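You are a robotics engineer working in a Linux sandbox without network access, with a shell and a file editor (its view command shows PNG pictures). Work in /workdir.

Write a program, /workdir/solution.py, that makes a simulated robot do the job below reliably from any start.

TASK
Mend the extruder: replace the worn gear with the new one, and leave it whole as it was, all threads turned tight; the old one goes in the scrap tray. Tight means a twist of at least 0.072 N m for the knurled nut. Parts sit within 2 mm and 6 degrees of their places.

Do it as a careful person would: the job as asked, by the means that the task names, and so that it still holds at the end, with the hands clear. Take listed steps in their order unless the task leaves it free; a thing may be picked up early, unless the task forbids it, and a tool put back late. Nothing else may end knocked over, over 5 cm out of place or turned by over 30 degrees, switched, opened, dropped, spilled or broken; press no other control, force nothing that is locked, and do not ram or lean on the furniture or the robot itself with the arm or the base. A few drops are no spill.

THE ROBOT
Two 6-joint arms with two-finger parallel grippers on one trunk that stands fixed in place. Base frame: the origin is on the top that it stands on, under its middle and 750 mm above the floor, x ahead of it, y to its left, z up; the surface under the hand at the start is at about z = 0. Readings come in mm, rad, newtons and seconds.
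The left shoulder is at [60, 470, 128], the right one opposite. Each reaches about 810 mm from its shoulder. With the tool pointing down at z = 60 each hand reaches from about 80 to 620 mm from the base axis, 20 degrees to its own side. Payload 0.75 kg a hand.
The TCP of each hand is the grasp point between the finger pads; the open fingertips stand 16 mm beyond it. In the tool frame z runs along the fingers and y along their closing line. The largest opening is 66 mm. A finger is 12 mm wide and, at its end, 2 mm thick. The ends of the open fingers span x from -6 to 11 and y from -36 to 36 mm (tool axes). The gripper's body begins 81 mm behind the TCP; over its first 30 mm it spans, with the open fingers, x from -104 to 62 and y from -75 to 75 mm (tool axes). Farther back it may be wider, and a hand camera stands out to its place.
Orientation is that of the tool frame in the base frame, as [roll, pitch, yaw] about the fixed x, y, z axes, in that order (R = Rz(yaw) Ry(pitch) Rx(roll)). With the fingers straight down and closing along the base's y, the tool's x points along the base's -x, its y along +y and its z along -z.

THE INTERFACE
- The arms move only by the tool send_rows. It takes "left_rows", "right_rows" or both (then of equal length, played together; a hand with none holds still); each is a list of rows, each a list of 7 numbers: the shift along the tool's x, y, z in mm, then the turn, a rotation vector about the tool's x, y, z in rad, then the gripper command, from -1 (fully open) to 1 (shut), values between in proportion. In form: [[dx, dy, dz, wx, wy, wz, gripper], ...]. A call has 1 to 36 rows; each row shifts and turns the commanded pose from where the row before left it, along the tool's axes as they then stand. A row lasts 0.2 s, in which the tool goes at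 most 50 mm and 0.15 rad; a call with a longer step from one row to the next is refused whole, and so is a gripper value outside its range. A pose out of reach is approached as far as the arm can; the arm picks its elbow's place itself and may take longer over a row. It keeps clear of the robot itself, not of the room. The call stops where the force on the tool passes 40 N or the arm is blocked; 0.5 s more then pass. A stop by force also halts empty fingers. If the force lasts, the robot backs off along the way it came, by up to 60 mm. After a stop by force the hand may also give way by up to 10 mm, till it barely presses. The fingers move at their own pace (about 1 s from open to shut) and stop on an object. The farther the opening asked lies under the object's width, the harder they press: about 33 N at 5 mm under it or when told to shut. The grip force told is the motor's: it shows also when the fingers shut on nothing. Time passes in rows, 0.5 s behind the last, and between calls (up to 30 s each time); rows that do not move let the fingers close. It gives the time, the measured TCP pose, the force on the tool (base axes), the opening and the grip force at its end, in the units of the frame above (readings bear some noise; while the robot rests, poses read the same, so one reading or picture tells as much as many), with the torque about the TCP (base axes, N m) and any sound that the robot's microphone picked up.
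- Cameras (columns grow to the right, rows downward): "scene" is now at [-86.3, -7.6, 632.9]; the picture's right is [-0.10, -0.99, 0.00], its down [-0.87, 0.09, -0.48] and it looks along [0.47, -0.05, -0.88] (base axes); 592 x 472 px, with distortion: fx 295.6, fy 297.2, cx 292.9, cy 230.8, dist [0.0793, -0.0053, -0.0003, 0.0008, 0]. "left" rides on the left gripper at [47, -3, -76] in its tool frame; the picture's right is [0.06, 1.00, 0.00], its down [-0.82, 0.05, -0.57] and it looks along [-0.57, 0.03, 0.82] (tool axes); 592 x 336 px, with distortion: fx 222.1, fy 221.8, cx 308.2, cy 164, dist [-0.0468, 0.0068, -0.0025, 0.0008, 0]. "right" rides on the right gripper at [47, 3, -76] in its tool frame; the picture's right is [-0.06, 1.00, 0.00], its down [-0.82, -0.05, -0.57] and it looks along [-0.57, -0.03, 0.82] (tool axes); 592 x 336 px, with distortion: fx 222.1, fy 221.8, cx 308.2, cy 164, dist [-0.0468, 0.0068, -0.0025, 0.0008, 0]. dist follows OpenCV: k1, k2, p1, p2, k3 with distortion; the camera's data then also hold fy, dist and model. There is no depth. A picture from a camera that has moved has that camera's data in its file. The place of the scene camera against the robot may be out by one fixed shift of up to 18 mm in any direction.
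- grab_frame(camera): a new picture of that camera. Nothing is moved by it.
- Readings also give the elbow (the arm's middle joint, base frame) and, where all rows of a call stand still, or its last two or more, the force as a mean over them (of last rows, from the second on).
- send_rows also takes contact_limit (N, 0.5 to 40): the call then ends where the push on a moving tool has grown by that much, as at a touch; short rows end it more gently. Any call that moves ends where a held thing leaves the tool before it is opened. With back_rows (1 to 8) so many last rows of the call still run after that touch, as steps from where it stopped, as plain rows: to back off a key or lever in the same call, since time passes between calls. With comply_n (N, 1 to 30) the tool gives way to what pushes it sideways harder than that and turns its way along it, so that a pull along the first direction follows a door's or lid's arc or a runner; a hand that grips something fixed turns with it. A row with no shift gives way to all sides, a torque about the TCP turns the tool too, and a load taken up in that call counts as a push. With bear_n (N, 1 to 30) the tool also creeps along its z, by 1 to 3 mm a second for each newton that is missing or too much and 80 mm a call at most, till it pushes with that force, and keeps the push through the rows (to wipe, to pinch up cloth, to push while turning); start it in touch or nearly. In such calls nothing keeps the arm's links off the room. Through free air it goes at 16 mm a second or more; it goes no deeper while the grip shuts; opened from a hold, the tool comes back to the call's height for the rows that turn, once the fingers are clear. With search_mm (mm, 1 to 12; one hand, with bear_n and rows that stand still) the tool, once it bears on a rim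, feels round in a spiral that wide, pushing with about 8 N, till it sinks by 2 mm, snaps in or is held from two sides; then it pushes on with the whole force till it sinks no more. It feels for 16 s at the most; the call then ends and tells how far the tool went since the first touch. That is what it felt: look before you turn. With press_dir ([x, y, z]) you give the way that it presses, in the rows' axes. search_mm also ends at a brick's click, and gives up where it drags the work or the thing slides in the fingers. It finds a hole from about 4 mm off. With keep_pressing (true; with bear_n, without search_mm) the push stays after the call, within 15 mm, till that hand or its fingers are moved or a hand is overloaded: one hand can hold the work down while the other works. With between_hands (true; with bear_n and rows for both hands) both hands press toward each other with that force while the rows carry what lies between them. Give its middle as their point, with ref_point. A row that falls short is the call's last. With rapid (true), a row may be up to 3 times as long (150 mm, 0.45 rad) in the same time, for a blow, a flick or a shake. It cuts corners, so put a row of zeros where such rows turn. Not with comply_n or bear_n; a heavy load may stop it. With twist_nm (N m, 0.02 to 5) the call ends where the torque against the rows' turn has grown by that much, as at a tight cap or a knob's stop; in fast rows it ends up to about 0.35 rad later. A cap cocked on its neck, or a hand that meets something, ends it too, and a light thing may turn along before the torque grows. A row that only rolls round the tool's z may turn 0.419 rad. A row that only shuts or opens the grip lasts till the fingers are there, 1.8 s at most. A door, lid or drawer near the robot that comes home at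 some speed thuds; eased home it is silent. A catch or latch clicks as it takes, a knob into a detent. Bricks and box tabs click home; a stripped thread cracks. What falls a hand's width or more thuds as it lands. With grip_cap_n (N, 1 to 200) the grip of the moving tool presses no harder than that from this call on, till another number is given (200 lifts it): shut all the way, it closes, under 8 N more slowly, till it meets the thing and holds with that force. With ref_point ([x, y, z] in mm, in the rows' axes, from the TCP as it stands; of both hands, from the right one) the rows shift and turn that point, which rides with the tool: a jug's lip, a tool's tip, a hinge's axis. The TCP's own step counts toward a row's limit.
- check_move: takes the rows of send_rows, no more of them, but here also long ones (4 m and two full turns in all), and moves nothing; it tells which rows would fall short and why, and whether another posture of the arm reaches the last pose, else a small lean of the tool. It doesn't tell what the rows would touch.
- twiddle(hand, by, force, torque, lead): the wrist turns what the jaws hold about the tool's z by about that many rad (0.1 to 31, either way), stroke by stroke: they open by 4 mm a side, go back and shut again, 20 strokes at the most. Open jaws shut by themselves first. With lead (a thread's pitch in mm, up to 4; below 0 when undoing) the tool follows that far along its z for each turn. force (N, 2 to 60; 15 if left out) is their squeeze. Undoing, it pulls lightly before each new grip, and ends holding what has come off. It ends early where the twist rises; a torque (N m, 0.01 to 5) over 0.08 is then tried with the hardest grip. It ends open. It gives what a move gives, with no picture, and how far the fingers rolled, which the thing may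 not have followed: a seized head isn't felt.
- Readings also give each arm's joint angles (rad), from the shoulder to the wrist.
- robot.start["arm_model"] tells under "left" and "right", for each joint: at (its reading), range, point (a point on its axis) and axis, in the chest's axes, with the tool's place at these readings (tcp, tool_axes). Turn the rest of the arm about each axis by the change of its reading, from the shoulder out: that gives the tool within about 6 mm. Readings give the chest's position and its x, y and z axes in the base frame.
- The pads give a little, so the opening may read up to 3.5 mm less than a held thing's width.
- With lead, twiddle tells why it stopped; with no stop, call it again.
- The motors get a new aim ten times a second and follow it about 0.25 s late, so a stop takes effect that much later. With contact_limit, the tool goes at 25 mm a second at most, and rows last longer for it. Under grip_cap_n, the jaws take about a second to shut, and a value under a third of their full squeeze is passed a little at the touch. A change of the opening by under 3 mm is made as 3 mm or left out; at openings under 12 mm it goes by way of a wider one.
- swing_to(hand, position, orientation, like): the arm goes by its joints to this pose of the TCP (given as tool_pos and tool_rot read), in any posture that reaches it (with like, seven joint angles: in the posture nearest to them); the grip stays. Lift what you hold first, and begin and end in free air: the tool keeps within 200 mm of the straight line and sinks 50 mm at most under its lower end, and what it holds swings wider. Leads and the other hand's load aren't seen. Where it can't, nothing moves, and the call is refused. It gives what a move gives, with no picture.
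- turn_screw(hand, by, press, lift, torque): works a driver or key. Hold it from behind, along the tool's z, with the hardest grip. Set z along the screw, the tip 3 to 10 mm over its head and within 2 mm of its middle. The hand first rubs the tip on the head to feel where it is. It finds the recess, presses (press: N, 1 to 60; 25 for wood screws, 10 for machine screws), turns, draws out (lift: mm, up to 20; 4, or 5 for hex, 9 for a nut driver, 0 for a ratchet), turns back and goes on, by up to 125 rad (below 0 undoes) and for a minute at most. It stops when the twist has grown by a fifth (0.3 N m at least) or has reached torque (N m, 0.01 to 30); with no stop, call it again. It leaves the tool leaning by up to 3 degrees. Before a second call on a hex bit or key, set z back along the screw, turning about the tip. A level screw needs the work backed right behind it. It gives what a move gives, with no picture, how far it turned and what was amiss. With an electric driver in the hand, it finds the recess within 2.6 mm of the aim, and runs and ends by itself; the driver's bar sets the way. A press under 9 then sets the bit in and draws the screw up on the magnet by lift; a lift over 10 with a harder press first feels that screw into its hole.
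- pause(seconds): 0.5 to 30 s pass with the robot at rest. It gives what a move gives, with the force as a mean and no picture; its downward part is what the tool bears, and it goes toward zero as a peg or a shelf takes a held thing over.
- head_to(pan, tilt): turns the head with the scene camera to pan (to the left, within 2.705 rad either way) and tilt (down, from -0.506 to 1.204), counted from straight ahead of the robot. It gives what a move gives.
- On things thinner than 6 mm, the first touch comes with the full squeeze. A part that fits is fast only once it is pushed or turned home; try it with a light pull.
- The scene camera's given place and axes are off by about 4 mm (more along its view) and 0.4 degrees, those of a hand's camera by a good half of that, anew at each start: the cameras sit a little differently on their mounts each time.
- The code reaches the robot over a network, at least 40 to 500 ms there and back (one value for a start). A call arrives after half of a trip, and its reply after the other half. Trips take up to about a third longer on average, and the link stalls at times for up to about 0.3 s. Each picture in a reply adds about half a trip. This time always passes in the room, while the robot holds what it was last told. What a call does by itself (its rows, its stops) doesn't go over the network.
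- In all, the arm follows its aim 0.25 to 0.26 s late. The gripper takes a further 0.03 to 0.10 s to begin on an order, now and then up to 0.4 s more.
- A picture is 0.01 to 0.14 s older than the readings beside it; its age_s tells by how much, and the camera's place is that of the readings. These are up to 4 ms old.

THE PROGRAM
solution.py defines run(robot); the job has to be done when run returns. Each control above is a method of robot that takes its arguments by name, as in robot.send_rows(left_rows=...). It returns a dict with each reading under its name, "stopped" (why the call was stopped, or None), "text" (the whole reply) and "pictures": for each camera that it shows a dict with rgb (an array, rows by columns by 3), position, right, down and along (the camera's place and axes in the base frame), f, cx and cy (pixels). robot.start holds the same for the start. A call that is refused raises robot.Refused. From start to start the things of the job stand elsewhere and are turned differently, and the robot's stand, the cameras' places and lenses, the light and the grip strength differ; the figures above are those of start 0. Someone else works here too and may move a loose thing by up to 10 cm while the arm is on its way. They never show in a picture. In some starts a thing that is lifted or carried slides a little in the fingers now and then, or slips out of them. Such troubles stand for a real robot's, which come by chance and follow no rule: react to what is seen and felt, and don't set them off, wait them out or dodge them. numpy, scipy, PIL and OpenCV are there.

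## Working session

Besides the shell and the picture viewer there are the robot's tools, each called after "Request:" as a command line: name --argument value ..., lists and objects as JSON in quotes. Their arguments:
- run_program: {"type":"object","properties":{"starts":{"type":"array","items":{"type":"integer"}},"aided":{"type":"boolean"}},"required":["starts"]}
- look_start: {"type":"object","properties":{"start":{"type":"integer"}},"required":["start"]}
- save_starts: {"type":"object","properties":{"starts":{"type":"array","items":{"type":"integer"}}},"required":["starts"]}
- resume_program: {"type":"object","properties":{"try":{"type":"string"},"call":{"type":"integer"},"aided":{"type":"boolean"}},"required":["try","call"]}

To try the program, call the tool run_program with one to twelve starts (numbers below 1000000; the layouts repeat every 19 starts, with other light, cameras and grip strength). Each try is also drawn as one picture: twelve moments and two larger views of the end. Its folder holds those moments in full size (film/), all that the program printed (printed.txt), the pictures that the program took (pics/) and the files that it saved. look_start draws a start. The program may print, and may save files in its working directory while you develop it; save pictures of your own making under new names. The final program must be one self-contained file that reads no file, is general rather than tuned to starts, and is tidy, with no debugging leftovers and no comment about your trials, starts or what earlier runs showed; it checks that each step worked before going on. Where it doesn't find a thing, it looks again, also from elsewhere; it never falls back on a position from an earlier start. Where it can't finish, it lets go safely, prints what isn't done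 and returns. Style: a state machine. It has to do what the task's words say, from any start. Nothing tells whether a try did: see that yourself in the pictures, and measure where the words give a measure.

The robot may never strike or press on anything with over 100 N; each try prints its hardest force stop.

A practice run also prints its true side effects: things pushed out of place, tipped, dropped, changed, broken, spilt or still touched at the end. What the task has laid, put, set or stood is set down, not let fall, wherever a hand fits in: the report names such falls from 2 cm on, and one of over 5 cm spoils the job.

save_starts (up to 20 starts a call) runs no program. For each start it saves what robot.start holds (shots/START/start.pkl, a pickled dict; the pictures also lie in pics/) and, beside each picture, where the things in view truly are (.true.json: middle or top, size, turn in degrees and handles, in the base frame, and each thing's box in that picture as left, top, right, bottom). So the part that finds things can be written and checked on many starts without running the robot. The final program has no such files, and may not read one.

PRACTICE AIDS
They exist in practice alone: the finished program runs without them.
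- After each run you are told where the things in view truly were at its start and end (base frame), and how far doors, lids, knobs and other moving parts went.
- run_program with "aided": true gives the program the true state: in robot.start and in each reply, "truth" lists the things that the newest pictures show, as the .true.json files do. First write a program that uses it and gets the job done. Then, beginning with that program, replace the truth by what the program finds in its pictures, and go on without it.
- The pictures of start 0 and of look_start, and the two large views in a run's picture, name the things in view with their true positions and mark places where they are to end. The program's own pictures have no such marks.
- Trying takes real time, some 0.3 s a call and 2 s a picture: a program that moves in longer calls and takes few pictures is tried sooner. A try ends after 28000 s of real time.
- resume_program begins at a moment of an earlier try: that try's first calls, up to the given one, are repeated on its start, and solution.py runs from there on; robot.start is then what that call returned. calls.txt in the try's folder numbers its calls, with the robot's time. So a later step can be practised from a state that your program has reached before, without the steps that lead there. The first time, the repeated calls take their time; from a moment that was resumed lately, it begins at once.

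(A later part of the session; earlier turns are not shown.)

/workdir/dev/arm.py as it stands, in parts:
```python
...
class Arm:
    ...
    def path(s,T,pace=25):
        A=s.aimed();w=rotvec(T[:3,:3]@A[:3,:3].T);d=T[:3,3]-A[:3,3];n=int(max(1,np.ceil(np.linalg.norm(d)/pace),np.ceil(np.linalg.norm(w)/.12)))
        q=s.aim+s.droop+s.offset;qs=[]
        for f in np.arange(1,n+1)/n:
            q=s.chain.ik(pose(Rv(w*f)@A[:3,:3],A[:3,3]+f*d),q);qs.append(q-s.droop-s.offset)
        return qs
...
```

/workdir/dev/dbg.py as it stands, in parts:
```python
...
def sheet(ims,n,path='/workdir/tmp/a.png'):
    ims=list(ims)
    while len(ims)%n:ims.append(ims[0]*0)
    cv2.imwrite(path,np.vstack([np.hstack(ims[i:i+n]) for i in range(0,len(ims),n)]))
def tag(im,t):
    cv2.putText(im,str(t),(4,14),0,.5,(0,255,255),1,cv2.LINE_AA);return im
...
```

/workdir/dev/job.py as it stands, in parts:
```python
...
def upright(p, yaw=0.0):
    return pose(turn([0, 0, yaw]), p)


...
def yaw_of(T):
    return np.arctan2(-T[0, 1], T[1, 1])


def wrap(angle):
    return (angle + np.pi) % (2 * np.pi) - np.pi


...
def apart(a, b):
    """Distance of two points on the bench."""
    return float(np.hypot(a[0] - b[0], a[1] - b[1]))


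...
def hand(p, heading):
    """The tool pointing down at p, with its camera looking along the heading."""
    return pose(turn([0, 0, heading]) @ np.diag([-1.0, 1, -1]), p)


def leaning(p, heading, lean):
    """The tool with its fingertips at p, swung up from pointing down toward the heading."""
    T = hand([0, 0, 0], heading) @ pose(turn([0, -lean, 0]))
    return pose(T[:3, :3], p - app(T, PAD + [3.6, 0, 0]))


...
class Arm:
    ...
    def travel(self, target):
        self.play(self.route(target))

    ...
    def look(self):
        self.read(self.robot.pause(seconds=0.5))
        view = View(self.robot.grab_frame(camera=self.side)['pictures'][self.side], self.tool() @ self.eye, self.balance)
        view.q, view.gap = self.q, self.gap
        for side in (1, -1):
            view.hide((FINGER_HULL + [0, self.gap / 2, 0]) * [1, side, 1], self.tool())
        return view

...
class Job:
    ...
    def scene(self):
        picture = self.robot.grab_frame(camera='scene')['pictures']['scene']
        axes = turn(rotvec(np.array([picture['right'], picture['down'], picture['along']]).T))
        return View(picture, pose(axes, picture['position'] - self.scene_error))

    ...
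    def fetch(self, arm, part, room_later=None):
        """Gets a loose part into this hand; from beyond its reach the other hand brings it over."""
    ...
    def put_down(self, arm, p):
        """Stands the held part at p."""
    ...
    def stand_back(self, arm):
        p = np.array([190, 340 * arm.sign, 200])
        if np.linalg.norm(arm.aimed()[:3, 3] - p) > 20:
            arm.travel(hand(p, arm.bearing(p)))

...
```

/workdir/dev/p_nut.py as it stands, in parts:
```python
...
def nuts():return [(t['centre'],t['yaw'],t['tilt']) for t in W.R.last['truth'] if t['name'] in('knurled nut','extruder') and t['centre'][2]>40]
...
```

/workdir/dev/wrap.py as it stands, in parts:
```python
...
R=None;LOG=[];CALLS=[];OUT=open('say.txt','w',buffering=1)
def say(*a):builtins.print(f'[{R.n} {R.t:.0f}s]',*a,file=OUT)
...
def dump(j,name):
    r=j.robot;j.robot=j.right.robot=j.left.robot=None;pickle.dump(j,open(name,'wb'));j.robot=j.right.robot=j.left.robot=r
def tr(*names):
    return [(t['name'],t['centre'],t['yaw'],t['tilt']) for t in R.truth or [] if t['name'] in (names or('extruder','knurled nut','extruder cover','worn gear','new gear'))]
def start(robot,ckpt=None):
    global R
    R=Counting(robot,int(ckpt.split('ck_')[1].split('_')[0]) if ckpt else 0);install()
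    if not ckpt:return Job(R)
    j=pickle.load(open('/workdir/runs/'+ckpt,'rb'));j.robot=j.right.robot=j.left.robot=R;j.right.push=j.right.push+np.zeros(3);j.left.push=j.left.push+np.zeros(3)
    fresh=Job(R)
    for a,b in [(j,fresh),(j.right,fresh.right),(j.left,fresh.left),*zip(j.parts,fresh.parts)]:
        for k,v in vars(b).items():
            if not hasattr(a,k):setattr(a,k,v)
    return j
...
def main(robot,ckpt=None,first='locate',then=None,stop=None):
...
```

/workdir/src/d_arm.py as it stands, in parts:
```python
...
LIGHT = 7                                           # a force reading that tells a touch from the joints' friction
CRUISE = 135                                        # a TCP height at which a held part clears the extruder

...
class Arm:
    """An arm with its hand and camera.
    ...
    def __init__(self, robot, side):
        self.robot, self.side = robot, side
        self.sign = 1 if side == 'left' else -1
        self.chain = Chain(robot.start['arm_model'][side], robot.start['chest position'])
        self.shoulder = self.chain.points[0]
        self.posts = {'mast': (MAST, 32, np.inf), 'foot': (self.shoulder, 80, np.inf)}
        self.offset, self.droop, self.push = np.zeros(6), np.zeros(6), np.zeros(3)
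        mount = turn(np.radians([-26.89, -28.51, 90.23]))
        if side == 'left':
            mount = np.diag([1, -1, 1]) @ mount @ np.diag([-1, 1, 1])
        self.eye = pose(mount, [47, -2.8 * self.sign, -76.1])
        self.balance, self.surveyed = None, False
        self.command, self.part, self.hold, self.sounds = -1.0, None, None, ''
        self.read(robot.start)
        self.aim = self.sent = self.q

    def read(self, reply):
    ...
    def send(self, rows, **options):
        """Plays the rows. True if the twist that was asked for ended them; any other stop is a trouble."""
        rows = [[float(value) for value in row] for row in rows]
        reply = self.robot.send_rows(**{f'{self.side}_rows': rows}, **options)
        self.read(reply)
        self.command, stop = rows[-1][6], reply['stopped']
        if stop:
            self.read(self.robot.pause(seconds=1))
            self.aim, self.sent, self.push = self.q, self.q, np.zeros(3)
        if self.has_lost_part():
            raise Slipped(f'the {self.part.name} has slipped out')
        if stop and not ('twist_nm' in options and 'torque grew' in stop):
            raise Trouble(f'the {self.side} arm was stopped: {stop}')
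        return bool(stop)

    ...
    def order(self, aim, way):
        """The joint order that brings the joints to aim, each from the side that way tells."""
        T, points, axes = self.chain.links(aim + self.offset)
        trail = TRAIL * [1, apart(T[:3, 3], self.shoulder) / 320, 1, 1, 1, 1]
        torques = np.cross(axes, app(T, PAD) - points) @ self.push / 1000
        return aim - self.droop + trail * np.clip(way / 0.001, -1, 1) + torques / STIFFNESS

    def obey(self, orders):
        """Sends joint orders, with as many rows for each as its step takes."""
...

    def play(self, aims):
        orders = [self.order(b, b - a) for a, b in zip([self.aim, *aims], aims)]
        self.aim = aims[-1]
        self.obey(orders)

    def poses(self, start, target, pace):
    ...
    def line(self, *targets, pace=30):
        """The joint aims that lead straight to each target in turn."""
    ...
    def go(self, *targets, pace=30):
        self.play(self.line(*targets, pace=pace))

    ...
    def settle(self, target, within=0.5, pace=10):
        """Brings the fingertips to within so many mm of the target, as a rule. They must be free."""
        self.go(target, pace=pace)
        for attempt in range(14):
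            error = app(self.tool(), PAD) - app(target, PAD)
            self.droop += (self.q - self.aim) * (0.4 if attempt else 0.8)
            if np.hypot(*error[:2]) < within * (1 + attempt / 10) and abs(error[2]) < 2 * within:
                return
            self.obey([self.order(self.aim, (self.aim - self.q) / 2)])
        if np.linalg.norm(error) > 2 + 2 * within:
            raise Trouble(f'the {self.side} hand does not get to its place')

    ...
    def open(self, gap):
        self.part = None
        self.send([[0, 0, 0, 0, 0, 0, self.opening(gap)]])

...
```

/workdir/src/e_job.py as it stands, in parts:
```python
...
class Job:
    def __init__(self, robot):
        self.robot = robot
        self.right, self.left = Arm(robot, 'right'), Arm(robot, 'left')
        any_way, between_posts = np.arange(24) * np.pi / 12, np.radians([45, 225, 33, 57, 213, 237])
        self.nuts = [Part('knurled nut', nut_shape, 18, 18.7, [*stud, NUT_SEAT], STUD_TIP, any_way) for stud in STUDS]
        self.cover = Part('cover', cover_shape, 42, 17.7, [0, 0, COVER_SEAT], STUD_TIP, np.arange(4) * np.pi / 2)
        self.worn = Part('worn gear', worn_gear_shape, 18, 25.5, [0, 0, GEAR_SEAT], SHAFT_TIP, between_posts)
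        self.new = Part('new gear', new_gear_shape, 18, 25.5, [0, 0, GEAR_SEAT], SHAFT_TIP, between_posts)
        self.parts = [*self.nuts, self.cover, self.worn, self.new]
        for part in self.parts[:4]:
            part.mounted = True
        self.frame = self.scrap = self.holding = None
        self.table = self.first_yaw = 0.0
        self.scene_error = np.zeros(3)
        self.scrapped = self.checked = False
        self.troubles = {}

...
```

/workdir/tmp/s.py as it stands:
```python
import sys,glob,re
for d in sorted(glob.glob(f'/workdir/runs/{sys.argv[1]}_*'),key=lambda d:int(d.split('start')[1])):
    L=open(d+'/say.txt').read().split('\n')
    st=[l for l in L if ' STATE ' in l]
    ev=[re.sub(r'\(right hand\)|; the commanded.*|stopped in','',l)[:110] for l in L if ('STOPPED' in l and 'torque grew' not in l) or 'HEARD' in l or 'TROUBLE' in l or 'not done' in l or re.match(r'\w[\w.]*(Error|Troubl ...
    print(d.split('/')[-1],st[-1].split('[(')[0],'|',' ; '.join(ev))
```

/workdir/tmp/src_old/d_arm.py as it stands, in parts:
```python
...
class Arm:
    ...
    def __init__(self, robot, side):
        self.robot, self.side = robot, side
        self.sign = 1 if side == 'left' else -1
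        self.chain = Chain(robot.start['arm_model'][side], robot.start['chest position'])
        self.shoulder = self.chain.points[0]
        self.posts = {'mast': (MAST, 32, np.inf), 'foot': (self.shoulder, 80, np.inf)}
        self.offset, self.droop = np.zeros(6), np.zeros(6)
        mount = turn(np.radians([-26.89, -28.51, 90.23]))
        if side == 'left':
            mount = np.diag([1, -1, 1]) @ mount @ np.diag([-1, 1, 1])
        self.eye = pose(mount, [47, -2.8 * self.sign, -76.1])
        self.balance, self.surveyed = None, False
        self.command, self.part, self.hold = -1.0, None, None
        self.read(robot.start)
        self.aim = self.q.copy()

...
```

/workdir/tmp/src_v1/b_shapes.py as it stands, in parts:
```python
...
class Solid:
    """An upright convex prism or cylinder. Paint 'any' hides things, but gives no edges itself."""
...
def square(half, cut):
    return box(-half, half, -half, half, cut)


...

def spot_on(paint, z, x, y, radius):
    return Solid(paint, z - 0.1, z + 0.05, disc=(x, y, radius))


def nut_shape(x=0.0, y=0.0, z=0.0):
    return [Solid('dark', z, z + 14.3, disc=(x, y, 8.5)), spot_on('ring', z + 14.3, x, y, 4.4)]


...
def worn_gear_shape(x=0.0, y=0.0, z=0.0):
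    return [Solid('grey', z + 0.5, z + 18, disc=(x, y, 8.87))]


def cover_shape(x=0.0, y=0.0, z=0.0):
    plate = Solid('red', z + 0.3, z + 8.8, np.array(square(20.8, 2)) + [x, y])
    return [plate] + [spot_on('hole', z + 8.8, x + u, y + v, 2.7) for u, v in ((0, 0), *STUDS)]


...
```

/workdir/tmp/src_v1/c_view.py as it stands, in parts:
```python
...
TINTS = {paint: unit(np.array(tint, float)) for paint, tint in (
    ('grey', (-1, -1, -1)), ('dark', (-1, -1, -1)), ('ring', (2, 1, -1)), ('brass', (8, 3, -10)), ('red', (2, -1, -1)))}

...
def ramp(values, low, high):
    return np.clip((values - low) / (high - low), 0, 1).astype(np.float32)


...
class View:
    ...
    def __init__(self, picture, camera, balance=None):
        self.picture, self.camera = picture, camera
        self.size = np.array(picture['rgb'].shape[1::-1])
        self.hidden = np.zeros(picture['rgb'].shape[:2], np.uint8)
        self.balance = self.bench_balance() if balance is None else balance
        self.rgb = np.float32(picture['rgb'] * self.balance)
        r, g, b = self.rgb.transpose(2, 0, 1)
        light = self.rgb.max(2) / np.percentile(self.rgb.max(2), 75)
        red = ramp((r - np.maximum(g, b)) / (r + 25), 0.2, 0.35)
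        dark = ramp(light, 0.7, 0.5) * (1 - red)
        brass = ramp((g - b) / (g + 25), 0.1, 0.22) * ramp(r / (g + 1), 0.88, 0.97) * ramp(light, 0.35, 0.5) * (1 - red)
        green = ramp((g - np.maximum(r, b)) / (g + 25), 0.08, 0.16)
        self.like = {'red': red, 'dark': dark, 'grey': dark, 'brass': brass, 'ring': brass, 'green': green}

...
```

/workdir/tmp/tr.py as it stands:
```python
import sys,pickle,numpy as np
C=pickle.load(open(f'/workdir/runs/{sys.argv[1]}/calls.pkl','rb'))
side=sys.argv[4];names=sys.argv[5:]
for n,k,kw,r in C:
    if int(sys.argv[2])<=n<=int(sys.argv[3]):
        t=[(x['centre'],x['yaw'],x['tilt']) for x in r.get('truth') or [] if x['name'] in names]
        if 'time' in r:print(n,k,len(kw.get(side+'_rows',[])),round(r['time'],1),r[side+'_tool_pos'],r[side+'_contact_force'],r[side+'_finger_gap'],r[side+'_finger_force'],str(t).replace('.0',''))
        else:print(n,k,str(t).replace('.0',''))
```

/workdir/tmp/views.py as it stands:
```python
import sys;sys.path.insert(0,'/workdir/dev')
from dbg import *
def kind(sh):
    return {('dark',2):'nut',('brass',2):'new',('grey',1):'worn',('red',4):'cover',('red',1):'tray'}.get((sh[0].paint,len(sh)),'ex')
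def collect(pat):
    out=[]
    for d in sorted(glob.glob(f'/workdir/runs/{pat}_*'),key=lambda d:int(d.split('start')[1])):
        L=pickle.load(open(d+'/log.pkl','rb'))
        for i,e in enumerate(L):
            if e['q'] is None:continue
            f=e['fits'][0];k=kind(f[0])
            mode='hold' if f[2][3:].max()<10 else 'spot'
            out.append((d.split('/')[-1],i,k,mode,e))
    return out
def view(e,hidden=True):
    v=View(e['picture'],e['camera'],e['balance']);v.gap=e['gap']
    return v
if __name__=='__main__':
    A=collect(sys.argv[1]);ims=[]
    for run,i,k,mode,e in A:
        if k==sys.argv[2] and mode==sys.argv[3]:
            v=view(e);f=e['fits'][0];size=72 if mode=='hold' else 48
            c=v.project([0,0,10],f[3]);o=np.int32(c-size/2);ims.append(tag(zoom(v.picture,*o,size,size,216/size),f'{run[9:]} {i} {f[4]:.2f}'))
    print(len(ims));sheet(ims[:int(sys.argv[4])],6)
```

```bash
cd /workdir; ls runs | tail -20; cat dev/dbg.py; cat tmp/slide.py; ls runs/036_start15 runs/036_start15/pics | head -40; python3 tmp/s.py 036
```

```text
029_start26
030_start26
031_start26
032_start19
033_start19
034_start19
035_start19
036_start1
036_start11
036_start12
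036_start13
036_start14
036_start15
036_start2
036_start3
036_start4
036_start6
036_start8
036_start9
037_start13
import sys,pickle,json,glob;sys.path.insert(0,'/workdir/dev')
from job import *
np.set_printoptions(precision=2,suppress=True,linewidth=200)
def zoom(pic,x,y,w,h,k,gam=0.7):
    im=cv2.cvtColor(pic['rgb'],cv2.COLOR_RGB2BGR)
    im=cv2.warpAffine(im,np.array([[k,0,-x*k],[0,k,-y*k]],float),(int(w*k),int(h*k)),flags=cv2.INTER_CUBIC)
    return (255*(im/255.)**gam).astype(np.uint8)
def sheet(ims,n,path='/workdir/tmp/a.png'):
    ims=list(ims)
    while len(ims)%n:ims.append(ims[0]*0)
    cv2.imwrite(path,np.vstack([np.hstack(ims[i:i+n]) for i in range(0,len(ims),n)]))
def tag(im,t):
    cv2.putText(im,str(t),(4,14),0,.5,(0,255,255),1,cv2.LINE_AA);return im
def draw(v,solids,T,size=150,k=3,label=''):
    c=v.project([0,0,max(s.z1 for s in solids)*.7],T);o=np.int32(c-size/2);im=zoom(v.picture,*o,size,size,k)
    P,uv,nv,ti,w=v.borders(solids,T)
    if len(P):
        q,s=v.edges_near(uv,nv,ti,2)
        for u,z,ww in zip(uv,q,s):
            cv2.circle(im,tuple(np.int32((u-o)*k*16)),16,(255,255,0) if ww>0 and np.linalg.norm(u-z)<.8 else (255,0,255),-1,cv2.LINE_AA,4)
    return tag(im,label)
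def campose(pic): return pose(Rotation.from_matrix(np.array([pic['right'],pic['down'],pic['along']]).T).as_matrix(),pic['position'])
def truth(s):
    T={}
    for f in sorted(glob.glob(f'/workdir/shots/{s}/pics/*.true.json')):
        J=json.load(open(f));J=J if isinstance(J,list) else J.get('things',J)
        for t in J:T.setdefault(t['name'],t)
    return T
import sys;sys.path.insert(0,'/workdir/dev')
from dbg import *
import job,__main__
for d in sorted(glob.glob(f'/workdir/runs/{sys.argv[1]}_*'),key=lambda d:int(d.split('start')[1])):
    C=pickle.load(open(d+'/calls.pkl','rb'))
    ck=sorted(glob.glob(d+'/ck_*'),key=lambda f:int(f.split('ck_')[1].split('_')[0]))[-1];j=pickle.load(open(ck,'rb'))
    out=[]
    for arm in (j.right,j.left):
        cur=None
        for n,k,kw,r in C:
            if 'time' not in r:continue
            arm.read(r);T=arm.tool()
            held=None
            if r[arm.side+'_finger_force']>5 and arm.gap>12:
                for t in r.get('truth') or []:
                    if t['name'] in('knurled nut','extruder cover','worn gear','new gear'):
                        c=np.array(t['centre'])
                        if apart(c,T[:3,3])<20 and 0<T[2,3]-c[2]<32 and abs((42 if 'cover' in t['name'] else 18)-arm.gap)<4:held=(t['name'][:4],round(T[2,3]-c[2]),t['tilt'],round(c[2]))
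            if held:
                if cur is None:cur=[n,held[0],[]];out.append(cur)
                cur[2].append(held[1:])
            elif r[arm.side+'_finger_force']<5:cur=None
    s=d.split('/')[-1]
    for n,name,v in sorted(out):
        v=np.array(v)
        if np.ptp(v[:,2])>12:s+=f' | {n} {name} dz {v[0,0]:.0f}>{v[-1,0]:.0f}[{v[:,0].min():.0f},{v[:,0].max():.0f}] t{v[:,1].max():.0f}'
    print(s)
runs/036_start15:
calls.pkl
calls.txt
ck_0_locate.pkl
ck_197_take_off_nut.pkl
ck_278_take_off_cover.pkl
ck_29_measure_tray.pkl
ck_311_take_off_gear.pkl
ck_384_scrap_gear.pkl
ck_415_fit_gear.pkl
ck_466_press_gear.pkl
ck_486_fit_cover.pkl
ck_499_crash.pkl
ck_56_take_off_nut.pkl
ck_5_measure.pkl
film
film.png
log.pkl
pics
printed.txt
say.txt
solution.py

runs/036_start15/pics:
000_left.json
000_left.png
000_right.json
000_right.png
000_scene.json
000_scene.png
006_scene.json
006_scene.png
009_right.json
009_right.png
013_right.json
013_right.png
016_right.json
016_right.png
020_right.json
020_right.png
036_start1 [707 909s] STATE check  | [302 401s] HEARD pop ; [432 553s] HEARD snap
036_start2 [225 325s] STATE take_off_cover  | [244 347s] STOPPED  row 2 : the held thing left the tool ; job.Slipped: the cover has slipped out
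036_start3 [390 472s] STATE scrap_gear  | [356 433s] HEARD pop ; job.Trouble: the worn gear is not where it was
036_start4 [756 1246s] STATE check  | [303 511s] HEARD pop ; [430 708s] HEARD snap
036_start6 [640 1007s] STATE fit_nut  | [291 488s] HEARD pop ; [449 717s] HEARD snap ; job.Trouble: the extruder is not where it was
036_start8 [515 786s] STATE screw_down  | [294 473s] HEARD pop ; [439 680s] HEARD snap ; job.Trouble: the extruder is not where it was
036_start9 [562 941s] STATE fit_cover  | [416 707s] STOPPED  row 2 : the held thing left the tool ; [431 728s] STOPPED  row 2 : the held thing left the tool ; [447 751s] HEARD pop ; [560 937s] HEARD snap ; job.Trouble: the extruder is not where it was
036_start11 [364 521s] STATE fit_gear  | [320 450s] HEARD pop ; job.Trouble: the new gear sticks on its way down
036_start12 [713 997s] STATE check  | [308 445s] HEARD pop ; [437 610s] HEARD snap
036_start13 [56 86s] STATE take_off_nut  | [67 107s] STOPPED  row 14 : the force on the tool passed its limit at 45 N (the readings are from after the st ; job.Trouble: the right arm was stopped:  row 14 : the force on the tool passed its limit at 45 N (the readings
036_start14 [357 492s] STATE fit_gear  | [293 407s] HEARD pop ; job.Trouble: the new gear sticks on its way down
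036_start15 [486 601s] STATE fit_cover  | [353 444s] HEARD pop ; [484 598s] HEARD snap ; [498 616s] STOPPED  row 9 : the held thing left the tool ; [498 616s] HEARD thud ; job.Slipped: the cover has slipped out
```

View /workdir/start0/pics/000_scene.png

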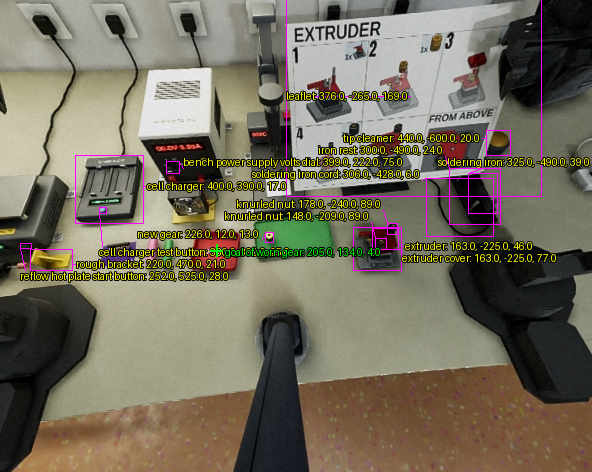

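```bash
cd /workdir; python3 tmp/slide.py 036; python3 tmp/tr.py 036_start15 492 499 right "extruder cover"; python3 tmp/tr.py 036_start2 234 245 right "extruder cover"; cat runs/036_start15/printed.txt | head -30
```

```text
036_start1 | 119 knur dz 13>12[12,13] t1 | 204 knur dz 12>11[11,12] t1 | 233 extr dz 14>13[13,14] t1 | 317 worn dz 11>17[11,18] t5 | 349 worn dz 16>16[15,16] t1 | 375 new  dz 16>16[15,16] t2 | 445 extr dz 12>12[12,13] t2 | 490 knur dz 11>11[11,12] t1 | 610 knur dz 12>11[11,12] t0
036_start2 | 118 knur dz 12>12[11,12] t1 | 205 knur dz 12>12[12,13] t1 | 235 extr dz 13>14[13,14] t0
036_start3 | 175 knur dz 11>11[11,12] t1 | 261 knur dz 13>12[11,13] t1 | 289 extr dz 12>12[12,13] t3 | 350 worn dz 16>15[15,17] t4
036_start4 | 120 knur dz 10>10[9,10] t1 | 205 knur dz 11>12[10,12] t2 | 233 extr dz 14>11[11,14] t1 | 302 worn dz 17>16[16,18] t3 | 352 worn dz 15>15[14,15] t1 | 376 new  dz 14>17[14,17] t2 | 442 extr dz 12>16[12,17] t4 | 487 knur dz 11>13[11,14] t1 | 604 knur dz 11>10[10,13] t2
036_start6 | 116 knur dz 11>11[10,11] t1 | 196 knur dz 11>10[10,11] t1 | 225 extr dz 13>12[12,14] t2 | 289 worn dz 16>15[15,16] t1 | 338 worn dz 16>17[16,18] t1 | 365 new  dz 14>14[13,14] t3 | 393 new  dz 15>15[15,16] t1 | 461 extr dz 13>13[13,14] t2 | 502 knur dz 11>11[11,12] t1 | 652 knur dz 10>10[10,10] t1
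036_start8 | 125 knur dz 13>13[13,13] t1 | 206 knur dz 12>13[12,14] t1 | 234 extr dz 13>12[12,13] t2 | 291 worn dz 16>15[15,16] t1 | 335 worn dz 16>15[14,16] t1 | 362 new  dz 15>18[15,18] t3 | 382 new  dz 13>14[13,15] t1 | 450 extr dz 11>11[11,13] t2 | 492 knur dz 11>11[11,12] t1
036_start9 | 114 knur dz 11>12[11,12] t1 | 296 knur dz 11>10[10,12] t1 | 325 extr dz 14>12[12,14] t1 | 446 worn dz 10>17[10,18] t1 | 480 worn dz 16>17[16,18] t3 | 501 new  dz 14>14[14,15] t10 | 571 extr dz 12>12[12,13] t1
036_start11 | 121 knur dz 13>12[12,14] t0 | 205 knur dz 14>15[14,15] t1 | 233 extr dz 14>15[13,16] t1 | 319 worn dz 11>14[11,15] t6 | 349 worn dz 16>16[15,16] t14 | 373 new  dz 12>11[10,12] t12
036_start12 | 117 knur dz 13>11[11,13] t1 | 202 knur dz 13>12[12,13] t1 | 236 extr dz 14>13[13,14] t3 | 306 worn dz 17>16[16,18] t2 | 352 worn dz 15>15[15,15] t2 | 383 new  dz 17>17[17,19] t1 | 449 extr dz 11>12[11,13] t3 | 495 knur dz 10>11[10,12] t1 | 620 knur dz 12>12[12,13] t1
036_start13
036_start14 | 111 knur dz 13>13[12,14] t1 | 195 knur dz 14>15[13,15] t1 | 226 extr dz 14>14[14,14] t1 | 313 worn dz 6>12[6,12] t6 | 343 worn dz 16>16[16,17] t1 | 373 new  dz 16>15[15,16] t2
036_start15 | 177 knur dz 11>13[11,13] t1 | 258 knur dz 12>12[11,13] t1 | 286 extr dz 12>15[12,16] t3 | 348 worn dz 17>17[16,18] t1 | 399 worn dz 15>14[14,15] t15 | 429 new  dz 16>16[15,16] t2 | 496 extr dz 13>14[13,14] t0
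492 send_rows 3 608.4 [152.2, -309.8, 25.5] [1.2, -0.1, 1.6] 59.8 0.1 [([152, -316, 5], -165, 0)]
493 send_rows 1 609.2 [150.3, -307.9, 25.9] [0.1, -2.2, 0.2] 59.8 0.1 [([152, -316, 5], -165, 0)]
494 send_rows 2 610.1 [149.0, -307.8, 19.1] [0.9, 0.0, 2.2] 59.8 0.1 [([152, -316, 5], -165, 0)]
495 send_rows 1 610.9 [149.6, -307.9, 18.9] [1.5, 1.2, -0.9] 59.8 0.1 [([152, -316, 5], -165, 0)]
496 send_rows 1 612.6 [149.8, -308.6, 18.6] [-0.6, 1.4, 0.5] 41.2 32.6 [([153, -316, 5], -165, 0)]
497 send_rows 2 613.6 [148.8, -308.2, 42.5] [0.1, 1.0, -2.1] 41.2 32.7 [([152, -315, 28], -165, 0)]
498 send_rows 14 616.1 [191.7, -242.2, 133.9] [-1.3, -2.0, -1.4] 0.0 23.4 [([178, -275, 5], -146, 0)]
499 pause 0 617.7 [192.0, -241.9, 133.9] [1.9, 0.8, 0.5] 0.0 23.4 [([178, -275, 5], -146, 0)]
234 send_rows 1 336.0 [182.2, -195.1, 90.6] [0.9, 3.6, -0.2] 54.1 0.1 [([178, -189, 77], -139, 0)]
235 send_rows 1 337.6 [182.0, -195.5, 90.5] [1.0, 3.8, -0.5] 41.4 32.1 [([178, -190, 78], -139, 0)]
236 send_rows 1 338.4 [182.5, -195.4, 92.5] [0.4, 0.6, -1.9] 41.4 32.9 [([178, -190, 79], -139, 0)]
237 send_rows 1 339.3 [182.5, -195.4, 93.2] [0.0, 0.3, -1.4] 41.4 32.3 [([179, -189, 80], -140, 0)]
238 send_rows 1 340.1 [182.9, -195.1, 94.4] [-0.2, -0.3, -2.2] 41.4 32.1 [([179, -189, 81], -140, 0)]
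239 send_rows 1 341.0 [182.7, -195.0, 96.1] [-0.8, -0.3, -3.2] 41.4 32.7 [([179, -189, 83], -140, 0)]
240 send_rows 2 342.0 [182.5, -195.4, 98.4] [0.4, 0.6, -3.0] 41.4 32.2 [([178, -189, 85], -140, 0)]
241 send_rows 2 343.1 [182.3, -195.6, 101.2] [-0.2, 0.1, -2.5] 41.4 32.8 [([178, -190, 88], -140, 0)]
242 send_rows 2 344.1 [182.6, -195.4, 103.5] [0.1, -0.6, -2.9] 41.4 32.9 [([178, -189, 91], -140, 0)]
243 send_rows 2 345.2 [182.6, -195.4, 106.1] [0.9, -0.5, -2.4] 41.4 33.1 [([178, -190, 93], -140, 0)]
244 send_rows 2 346.6 [182.7, -194.5, 110.9] [-0.4, -1.8, -2.1] 12.0 0.0 [([178, -189, 77], -139, 2)]
245 pause 0 348.2 [182.8, -194.3, 111.1] [0.1, -0.1, 0.0] 0.0 25.7 [([178, -189, 77], -139, 2)]
```

```bash
cd /workdir; cat > tmp/sc.py <<'E'
import sys;sys.path.insert(0,'/workdir/dev')
from dbg import *
ims=[]
for a in sys.argv[1:]:
    run,k=a.split(':')
    f=sorted(glob.glob(f'/workdir/runs/{run}/pics/*_scene.png'))[int(k)]
    im=cv2.imread(f)[170:400,110:490];ims.append(tag(cv2.resize(im,None,fx=2,fy=2,interpolation=cv2.INTER_CUBIC),a+' '+f[-13:]))
sheet(ims,2)
E
python3 tmp/sc.py 036_start1:-1 036_start4:-1 036_start6:-1 036_start12:-1
```

```text
(no output)
```

View /workdir/tmp/a.png

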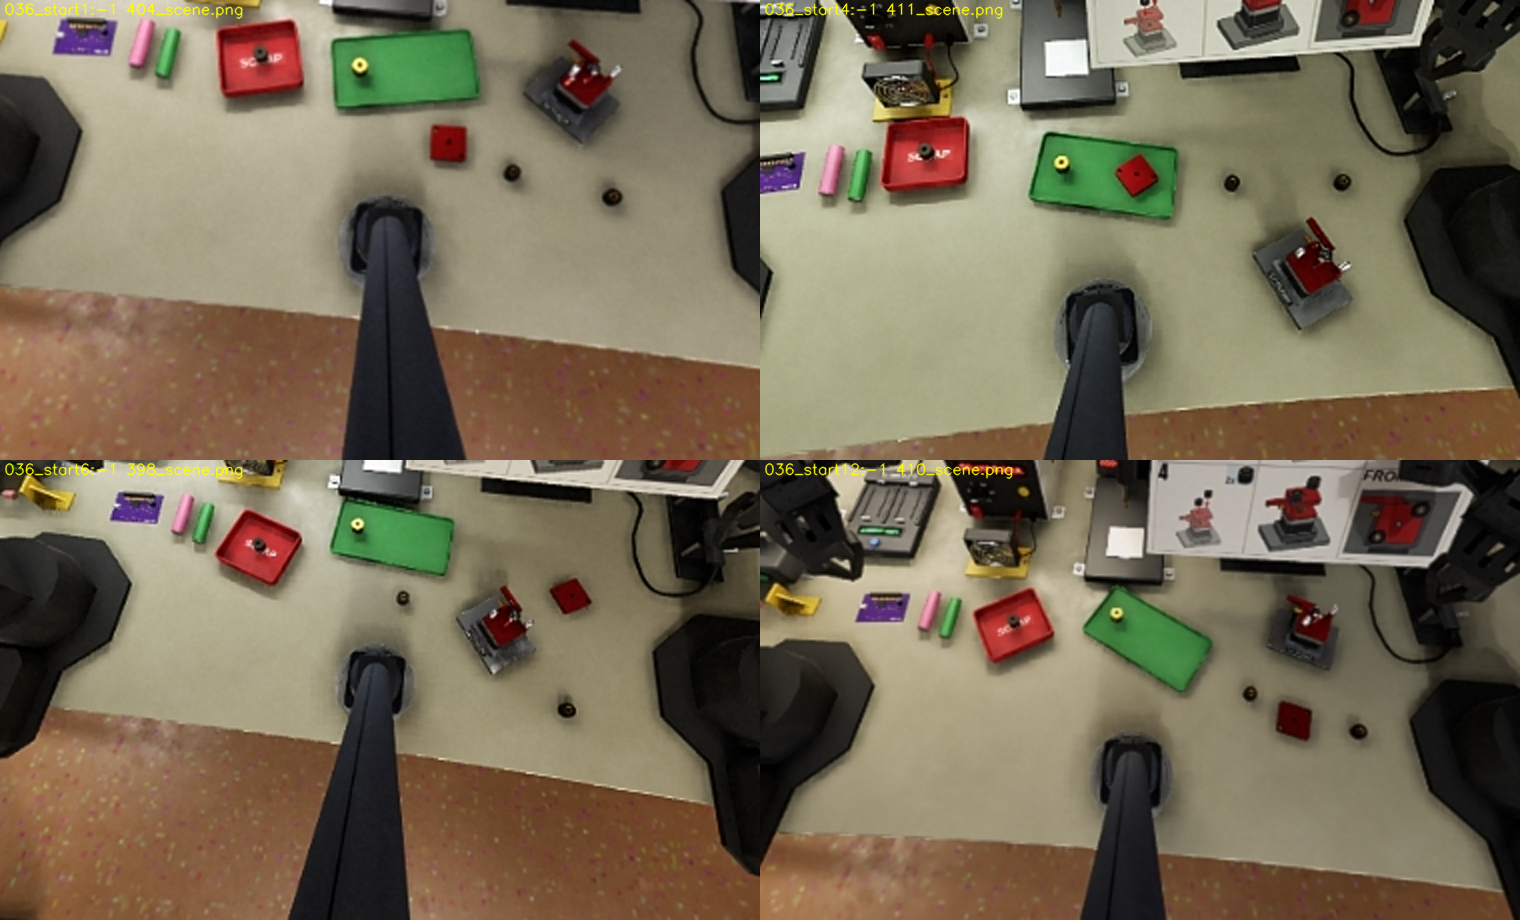

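```bash
cd /workdir; cat tmp/h3.py; echo ----; cat tmp/hold_eval.py | head -60; echo ----; cat tmp/creep.py; ls -t tmp/*.py | head -12
```

```text
from hold_eval import *
D=pickle.load(open('holdD.pkl','rb'))
D=[d for d in D if not (d['run']=='036_start4' or (d['run']=='036_start8' and d['i']==43))]
job.TINTS['bore']=unit(np.array([-1.,-1,-1]))
def spot(p,z,x,y,r,w=1):return Solid(p,z-.1,z+.05,disc=(x,y,r),weight=w)
S=HOLD_SPREAD
for r,z0,wall,hr,hp in ((8.87,.5,'sheen',2.7,'hole'),(8.87,.5,None,2.7,'hole'),(8.7,.5,None,2.7,'hole'),(8.7,1,None,2.7,'bore'),(8.8,1,None,2.6,'bore'),(8.8,1.5,None,2.7,'bore'),(8.8,0,None,2.7,'bore'),(8.8,1,'sheen',2.7,'bore')):
    ev(D,'new',[Solid('brass',z0,18,disc=(0,0,r),wall=wall),spot(hp,18,0,0,hr)],S,tag=f'{r} {z0} {wall} {hr} {hp}')
for r,rr,h in ((8.5,4.4,14.3),(8.6,4.4,14.3),(8.6,4.55,14.3),(8.65,4.55,14),(8.7,4.6,14.2)):
    ev(D,'nut',[Solid('dark',0,h,disc=(0,0,r)),spot('ring',h,0,0,rr)],S,tag=f'{r} {rr} {h}')
for half,w,z0,z1 in ((20.8,1,.3,8.8),(20.8,.3,.3,8.8),(20.8,0,.3,8.8),(20.9,.2,.3,8.8),(21,.2,0,8.8),(20.9,.2,.6,8.8)):
    ev(D,'cover',[Solid('red',z0,z1,square(half,2))]+[spot('hole',z1,u,v,2.7,w) for u,v in ((0,0),*STUDS)],S,tag=f'{half} {w} {z0}')
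for p,wall,r,z0,b in (('grey',None,8.87,.5,0),('grey',None,8.87,.5,1),('metal',None,8.87,.5,1),('metal',None,8.8,1.5,1),('metal','sheen',8.8,1,1),('metal',None,8.8,0,1)):
    ev(D,'worn',[Solid(p,z0,18,disc=(0,0,r),wall=wall)]+[spot('bore',18,0,0,2.7)]*b,S,tag=f'{p} {wall} {r} {z0} {b}')
----
import os;os.environ['OMP_NUM_THREADS']='1'
from views import *
import job
def dataset(pat):
    A=collect(pat);D=[];last=None;cur=None;J={}
    for run,i,k,mode,e in A:
        if run not in J:J[run]=pickle.load(open(sorted(glob.glob(f'/workdir/runs/{run}/ck_*'),key=lambda f:int(f.split('ck_')[1].split('_')[0]))[-1],'rb'));cur=None
        j=J[run]
        if mode=='hold':
            f=e['fits'][0]
            arm=min((j.right,j.left),key=lambda a:np.abs(a.chain.tool(e['q']+a.offset)@a.eye-e['camera']).max())
            tool=e['camera']@inv(arm.eye)
            if last and last[2]==k and last[3]=='spot':
                S=max(last[4]['fits'],key=lambda f:f[4])[3]
                name={'new':'new gear','worn':'worn gear','nut':'knurled nut','cover':'extruder cover'}[k]
                t=min((t for t in last[4]['truth'] if t['name']==name),key=lambda t:apart(t['centre'],S[:3,3]))
                floor=round((t['centre'][2]-{'new':9,'worn':9,'nut':7,'cover':4.6}[k])/4)*4+(j.table if arm is j.right else j.scrap[2,3])
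                H=inv(tool)@f[1];H=H@shift(z=floor-S[2,3]);cur=(k,H,len(D),floor-S[2,3])
            if cur and cur[0]==k:D.append(dict(run=run,i=i,k=k,e=e,tool=tool,H=cur[1],g=cur[2],dz=cur[3]))
        else:cur=None if k!='ex' else cur
        last=(run,i,k,mode,e)
    return D
def ev(D,k,shape,spread,show=False,tag=''):
    R=[]
    for d in D:
        if d['k']!=k:continue
        v=d.get('v') or view(d['e']);d['v']=v
        v.hidden[:]=0
        for side in (1,-1):v.hide((FINGER_HULL+[0,v.gap/2,0])*[1,side,1],d['tool'])
        axes=np.abs(d['H'][:3,:3].T).round();sp=np.r_[axes@spread[:3],axes@spread[3:]]
        T,s=v.fit(shape,d['tool']@d['H'],sp);H=inv(d['tool'])@T
        R.append([*(H[:3,3]-d['H'][:3,3]),np.degrees(rotvec(H[:3,:3]@d['H'][:3,:3].T))[1],s,d['g']])
        if show:print(d['run'],d['i'],np.array(R[-1]))
    R=np.array(R);same=R[1:,5]==R[:-1,5]
    print(tag,k,len(R),'mean',R.mean(0)[:5],'sd',R.std(0)[:5],'min share %.2f'%R[:,4].min(),'repeat',np.sqrt((np.diff(R,axis=0)[same]**2).mean(0)/2)[:4])
if __name__=='__main__':
    D=dataset('036');pickle.dump(D,open('/workdir/tmp/holdD.pkl','wb'))
    for k in ('new','nut','cover','worn'):
        z=[d['dz'] for n,d in enumerate(D) if d['k']==k and d['g']==n];print(k,'floor - spot z',np.array(z))
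    for k,sh in (('new',new_gear_shape()),('nut',nut_shape()),('cover',cover_shape()),('worn',worn_gear_shape())):ev(D,k,sh,HOLD_SPREAD)
----
import sys;sys.path.insert(0,'/workdir/dev')
from dbg import *
for d in sorted(glob.glob(f'/workdir/runs/{sys.argv[1]}_*'),key=lambda d:int(d.split('start')[1])):
    C=[c for c in pickle.load(open(d+'/calls.pkl','rb')) if 'time' in c[3]]
    D=[];dt=[]
    for a,b in zip(C,C[1:]):
        if b[1]=='pause' and a[1]=='send_rows' and not a[3]['stopped']:
            s='right' if 'right_rows' in a[2] else 'left'
            D.append(np.array(b[3][s+'_tool_pos'])-a[3][s+'_tool_pos']);dt.append(b[3]['time']-a[3]['time']-.5)
    D=np.abs(D)
    print(d[-8:],len(D),'lat %.2f'%np.median(dt),'med',np.median(D,0),'p90',np.percentile(D,90,axis=0),'max',D.max(0))
tmp/sc.py
tmp/h3.py
tmp/h2.py
tmp/dz.py
tmp/hold_eval.py
tmp/ov.py
tmp/views.py
tmp/creep.py
tmp/slide.py
tmp/m.py
tmp/tr.py
tmp/t.py
```

```bash
cd /workdir; cp -r src tmp/src_v2; python3 - <<'E'
import re
def sub(f,a,b,n=1):
    s=open(f).read();assert s.count(a)>=1,(f,a);open(f,'w').write(s.replace(a,b) if n==0 else s.replace(a,b,n))
f='src/b_shapes.py'
sub(f,'''def spot_on(paint, z, x, y, radius):
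    return Solid(paint, z - 0.1, z + 0.05, disc=(x, y, radius))''','''def spot_on(paint, z, x, y, radius, weight=1.0):
    return Solid(paint, z - 0.1, z + 0.05, disc=(x, y, radius), weight=weight)''')
sub(f,"z + 14.3, x, y, 4.4)","z + 14.3, x, y, 4.3)")
sub(f,"return [Solid('grey', z + 0.5, z + 18, disc=(x, y, 8.87))]","return [Solid('grey', z + 1, z + 18, disc=(x, y, 8.83)), spot_on('bore', z + 18, x, y, 2.7)]")
sub(f,"square(20.8, 2)","square(20.9, 2)")
sub(f,"y + v, 2.7) for u","y + v, 2.7, 0.3) for u")
f='src/c_view.py'
sub(f,"('grey', (-1, -1, -1)), ('dark'","('bore', (-1, -1, -1)), ('dark'")
sub(f,"""        self.like = {'red': red, 'dark': dark, 'grey': dark,""","""        grey = ramp(light, 0.9, 0.7) * (1 - red) * (1 - green)
        self.like = {'red': red, 'dark': dark, 'grey': grey,""")
f='src/d_arm.py'
sub(f,'''            self.read(self.robot.pause(seconds=1))
            self.aim, self.sent, self.push = self.q, self.q, np.zeros(3)
''','''            reply = self.robot.pause(seconds=1)
            self.start_anew(reply)
            self.other.start_anew(reply)
''')
sub(f,'''        self.read(robot.start)
        self.aim = self.sent = self.q
''','''        self.other = None
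        self.start_anew(robot.start)

    def start_anew(self, reply):
        """At the start and after any stop, an arm aims at the place where it is."""
        self.read(reply)
        self.aim, self.sent, self.push = self.q, self.q, np.zeros(3)
''')
sub(f,"self.offset, self.droop, self.push = np.zeros(6), np.zeros(6), np.zeros(3)","self.offset, self.droop = np.zeros(6), np.zeros(6)")
sub(f,'''    def play(self, aims):
        orders = [self.order(b, b - a) for a, b in zip([self.aim, *aims], aims)]
        self.aim = aims[-1]
        self.obey(orders)
''','''    def play(self, aims, rest=0):
        orders = [self.order(b, b - a) for a, b in zip([self.aim, *aims], aims)]
        self.aim = aims[-1]
        self.obey(orders + orders[-1:] * rest)
''')
sub(f,"        self.go(target, pace=pace)\n        for attempt","        self.play(self.line(target, pace=pace), REST)\n        for attempt")
sub(f,"self.obey([self.order(self.aim, (self.aim - self.q) / 2)])","self.obey([self.order(self.aim, (self.aim - self.q) / 2)] * REST)")
sub(f,"CRUISE = 135 ","REST = 3                                            # rows after which the joints have stopped creeping\nCRUISE = 135 ")
f='src/e_job.py'
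sub(f,"Arm(robot, 'left')\n","Arm(robot, 'left')\n        self.right.other, self.left.other = self.left, self.right\n")
sub(f,"nut_shape, 18, 18.7,","nut_shape, 18, 21,")
s=open('dev/wrap.py').read()
s=s.replace("    fresh=Job(R)\n","    fresh=Job(R);j.right.other,j.left.other=j.left,j.right\n    for p,f in zip(j.parts,fresh.parts):p.grip=f.grip\n")
open('dev/wrap.py','w').write(s)
E
sh dev/build.sh; ls runs/036_start1/ck*; grep -n "STATE take_off_gear" runs/036_start1/say.txt | cut -c1-400; grep " place\| hold" runs/036_start1/say.txt | head -12
```

```text
runs/036_start1/ck_0_locate.pkl
runs/036_start1/ck_140_take_off_nut.pkl
runs/036_start1/ck_224_take_off_cover.pkl
runs/036_start1/ck_258_take_off_gear.pkl
runs/036_start1/ck_29_measure_tray.pkl
runs/036_start1/ck_336_scrap_gear.pkl
runs/036_start1/ck_363_fit_gear.pkl
runs/036_start1/ck_413_press_gear.pkl
runs/036_start1/ck_434_fit_cover.pkl
runs/036_start1/ck_480_fit_nut.pkl
runs/036_start1/ck_525_screw_down.pkl
runs/036_start1/ck_56_take_off_nut.pkl
runs/036_start1/ck_5_measure.pkl
runs/036_start1/ck_600_fit_nut.pkl
runs/036_start1/ck_635_screw_down.pkl
runs/036_start1/ck_707_check.pkl
runs/036_start1/ck_711_end.pkl
129:[258 346s] STATE take_off_gear [('extruder', [198.0, -207.0, 46.0], -127.0, 0), ('extruder cover', [127.0, -64.0, 5.0], -179.0, 0), ('new gear', [211.0, 49.0, 13.0], -80.0, 0), ('knurled nut', [98.0, -138.0, 7.0], -72.0, 0), ('knurled nut', [81.0, -248.0, 7.0], -22.0, 0)]
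[57 73s]  place [  76.   -250.     -0.09]
[131 179s]  hold v25 1.0 [-0.67  0.04 20.47] [-0.25  0.56 -0.  ]
[141 188s]  place [  92.   -138.     -0.09]
[215 298s]  hold v33 1.0 [-0.07  0.15 19.92] [0.17 1.47 0.  ]
[225 307s]  place [124.   -66.    -0.09]
[249 336s]  hold v35 0.75 [ 2.72 -0.07 17.13] [   1.42   -0.55 -179.17]
[263 355s]  place [204.    -2.     3.91]
[326 430s]  hold v40 1.0 [ 3.53  0.13 29.85] [-0.04 -3.02  0.  ]
[353 468s]  hold v43 0.67 [-0.88  0.24 23.92] [0.13 0.92 0.  ]
[379 505s]  hold v45 0.8 [ 1.2   0.   25.52] [ 0.05 -0.96 -0.  ]
[384 509s]  hold v46 0.85 [ 1.43  0.01 24.96] [ 0.06 -1.59 -0.  ]
[449 577s]  hold v49 0.84 [ 2.64 -0.03 16.49] [ -0.85   0.12 179.95]
```

```bash
cd /workdir; cat > solution.py <<'E'
import sys,os;sys.path.insert(0,'/workdir/dev')
import wrap as W
from wrap import *
def then(j):
    r,l=j.right,j.left;V=[]
    def keep(tag,v):
        V.append(dict(tag=tag,picture=v.picture,camera=v.camera,balance=v.balance,hidden=v.hidden,truth=W.R.truth));pickle.dump(V,open('V.pkl','wb'));say(tag,W.tr())
    for part,at in ((j.cover,None),(j.nuts[0],(60,-150)),(j.new,(130,-130))):
        j.fetch(r,part,lambda yaw:-abs(wrap(yaw_of(part.pose)+yaw-np.pi/2))*10)
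        r.travel(hand([190,-60,190],np.pi/2));r.go(leaning([190,-40,170],np.pi/2,np.pi/2))
        l.travel(hand([190,90,190],-np.pi/2));l.go(leaning([190,20,150],-np.pi/2,np.radians(55)))
        keep('under '+part.name,l.look())
        l.go(hand([190,110,190],-np.pi/2));j.stand_back(l)
        r.go(hand([190,-60,190],np.pi/2))
        if at is None:j.put_down(r,np.array([130,-330,0.]));continue
        r.travel(hand([*at,170],1.2));r.go(leaning([*at,70],1.2,np.radians(75)));r.open(40);r.go(hand([*at,170],1.2))
        r.look()
        t=min((t for t in W.R.truth if t['name']==part.name),key=lambda t:apart(t['centre'],at))
        for h in (0,1.2,2.4,-1.4):
            r.travel(hand([*t['centre'][:2],70],h));keep('lying '+part.name,r.look())
        r.travel(hand([*t['centre'][:2],170],1.2));keep('high '+part.name,r.look())
        part.pose=upright([*t['centre'][:2],0])
        j.stand_back(r);keep('scene',j.scene())
def run(robot): W.main(robot,ckpt='036_start1/ck_258_take_off_gear.pkl',first=None,then=then)
E
```

```text
(no output)
```

Request:
resume_program --try "036_start1" --call 258 --aided true

```text
start 1: the program ran to its end; ended at 575 s after 119 calls; force stops 0; side effects: none; picture: runs/038_start1/film.png
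truly, at the start (base frame, mm): extruder middle [201.0, -206.0, 46.0], turned -53.0 degrees; extruder cover middle [201.0, -206.0, 77.0], turned -53.0 degrees; new gear middle [211.0, 49.0, 13.0], turned -80.0 degrees; knurled nut middle [180.0, -204.0, 89.0], turned -53.0 degrees; knurled nut middle [223.0, -209.0, 89.0], turned -53.0 degrees; scrap top [214.0, 175.0, 4.0], turned -76.0 degrees; soldering station power switch middle [457.0, -422.0, 68.0], turned to -7.0 degrees (shut -7.0, open 7.0); cell charger test button middle [330.0, 440.0, 25.0], slid to -0.0 (shut 0.0, open 3.0); soldering iron middle [325.0, -440.0, 39.0], turned -90.0 degrees; cell charger middle [400.0, 440.0, 17.0], turned -90.0 degrees; leaflet middle [376.0, -215.0, 169.0], turned -90.0 degrees; iron rest middle [300.0, -440.0, 24.0], turned -90.0 degrees; bench power supply volts dial middle [399.0, 272.0, 75.0], turned to 0.0 degrees (shut 0.0, open 180.0); tip cleaner middle [440.0, -550.0, 20.0], turned -90.0 degrees; soldering iron cord middle [306.0, -378.0, 6.0]; reflow hot plate start button middle [252.0, 575.0, 28.0], slid to -0.0 (shut 0.0, open 3.0)
truly, at the end (base frame, mm): extruder middle [198.0, -207.0, 46.0], turned -127.0 degrees; extruder cover middle [135.0, -328.0, 5.0], turned -165.0 degrees; new gear middle [104.0, -160.0, 9.0], turned 121.0 degrees; knurled nut middle [98.0, -138.0, 7.0], turned -72.0 degrees; knurled nut middle [34.0, -232.0, 7.0], turned -144.0 degrees; worn gear middle [198.0, -207.0, 63.0], turned -127.0 degrees; scrap top [214.0, 175.0, 4.0], turned -76.0 degrees; battery cell middle [220.0, 325.0, 9.0], turned 0.0 degrees; battery cell middle [210.0, 290.0, 9.0], turned 0.0 degrees; pasted board middle [225.0, 400.0, 6.0], turned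 -86.0 degrees; soldering iron middle [325.0, -440.0, 39.0], turned -90.0 degrees; leaflet middle [376.0, -215.0, 169.0], turned -90.0 degrees; test fan middle [319.0, 240.0, 42.0], turned to 0.0 degrees (shut 0.0, open 360.0); soldering iron cord middle [306.0, -378.0, 6.0]; iron rest middle [300.0, -440.0, 24.0], turned -90.0 degrees; cell charger test button middle [330.0, 440.0, 25.0], slid to -0.0 (shut 0.0, open 3.0)
truly, parts that move: soldering station power switch turns from -7 (shut) to 7 (open) degrees: -7 at the start, -7 to -7 on the way, -7 at the end; cell charger test button slides from 0 (shut) to 3 (open) mm: -0 at the start, -0 to -0 on the way, -0 at the end; bench power supply volts dial turns from 0 (shut) to 180 (open) degrees: 0 at the start, 0 to 0 on the way, 0 at the end; reflow hot plate start button slides from 0 (shut) to 3 (open) mm: -0 at the start, -0 to -0 on the way, -0 at the end; bench power supply power switch turns from -7 (shut) to 7 (open) degrees: -7 at the start, -7 to -7 on the way, -7 at the end; test fan turns from 0 (shut) to 360 (open) degrees: 0 at the start, 0 to 0 on the way, 0 at the end; bench power supply output button slides from 0 (shut) to 3 (open) mm: -0 at the start, -0 to -0 on the way, -0 at the end; insert press knob slides from 0 (shut) to 75 (open) mm: -0 at the start, -0 to -0 on the way, -0 at the end
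```

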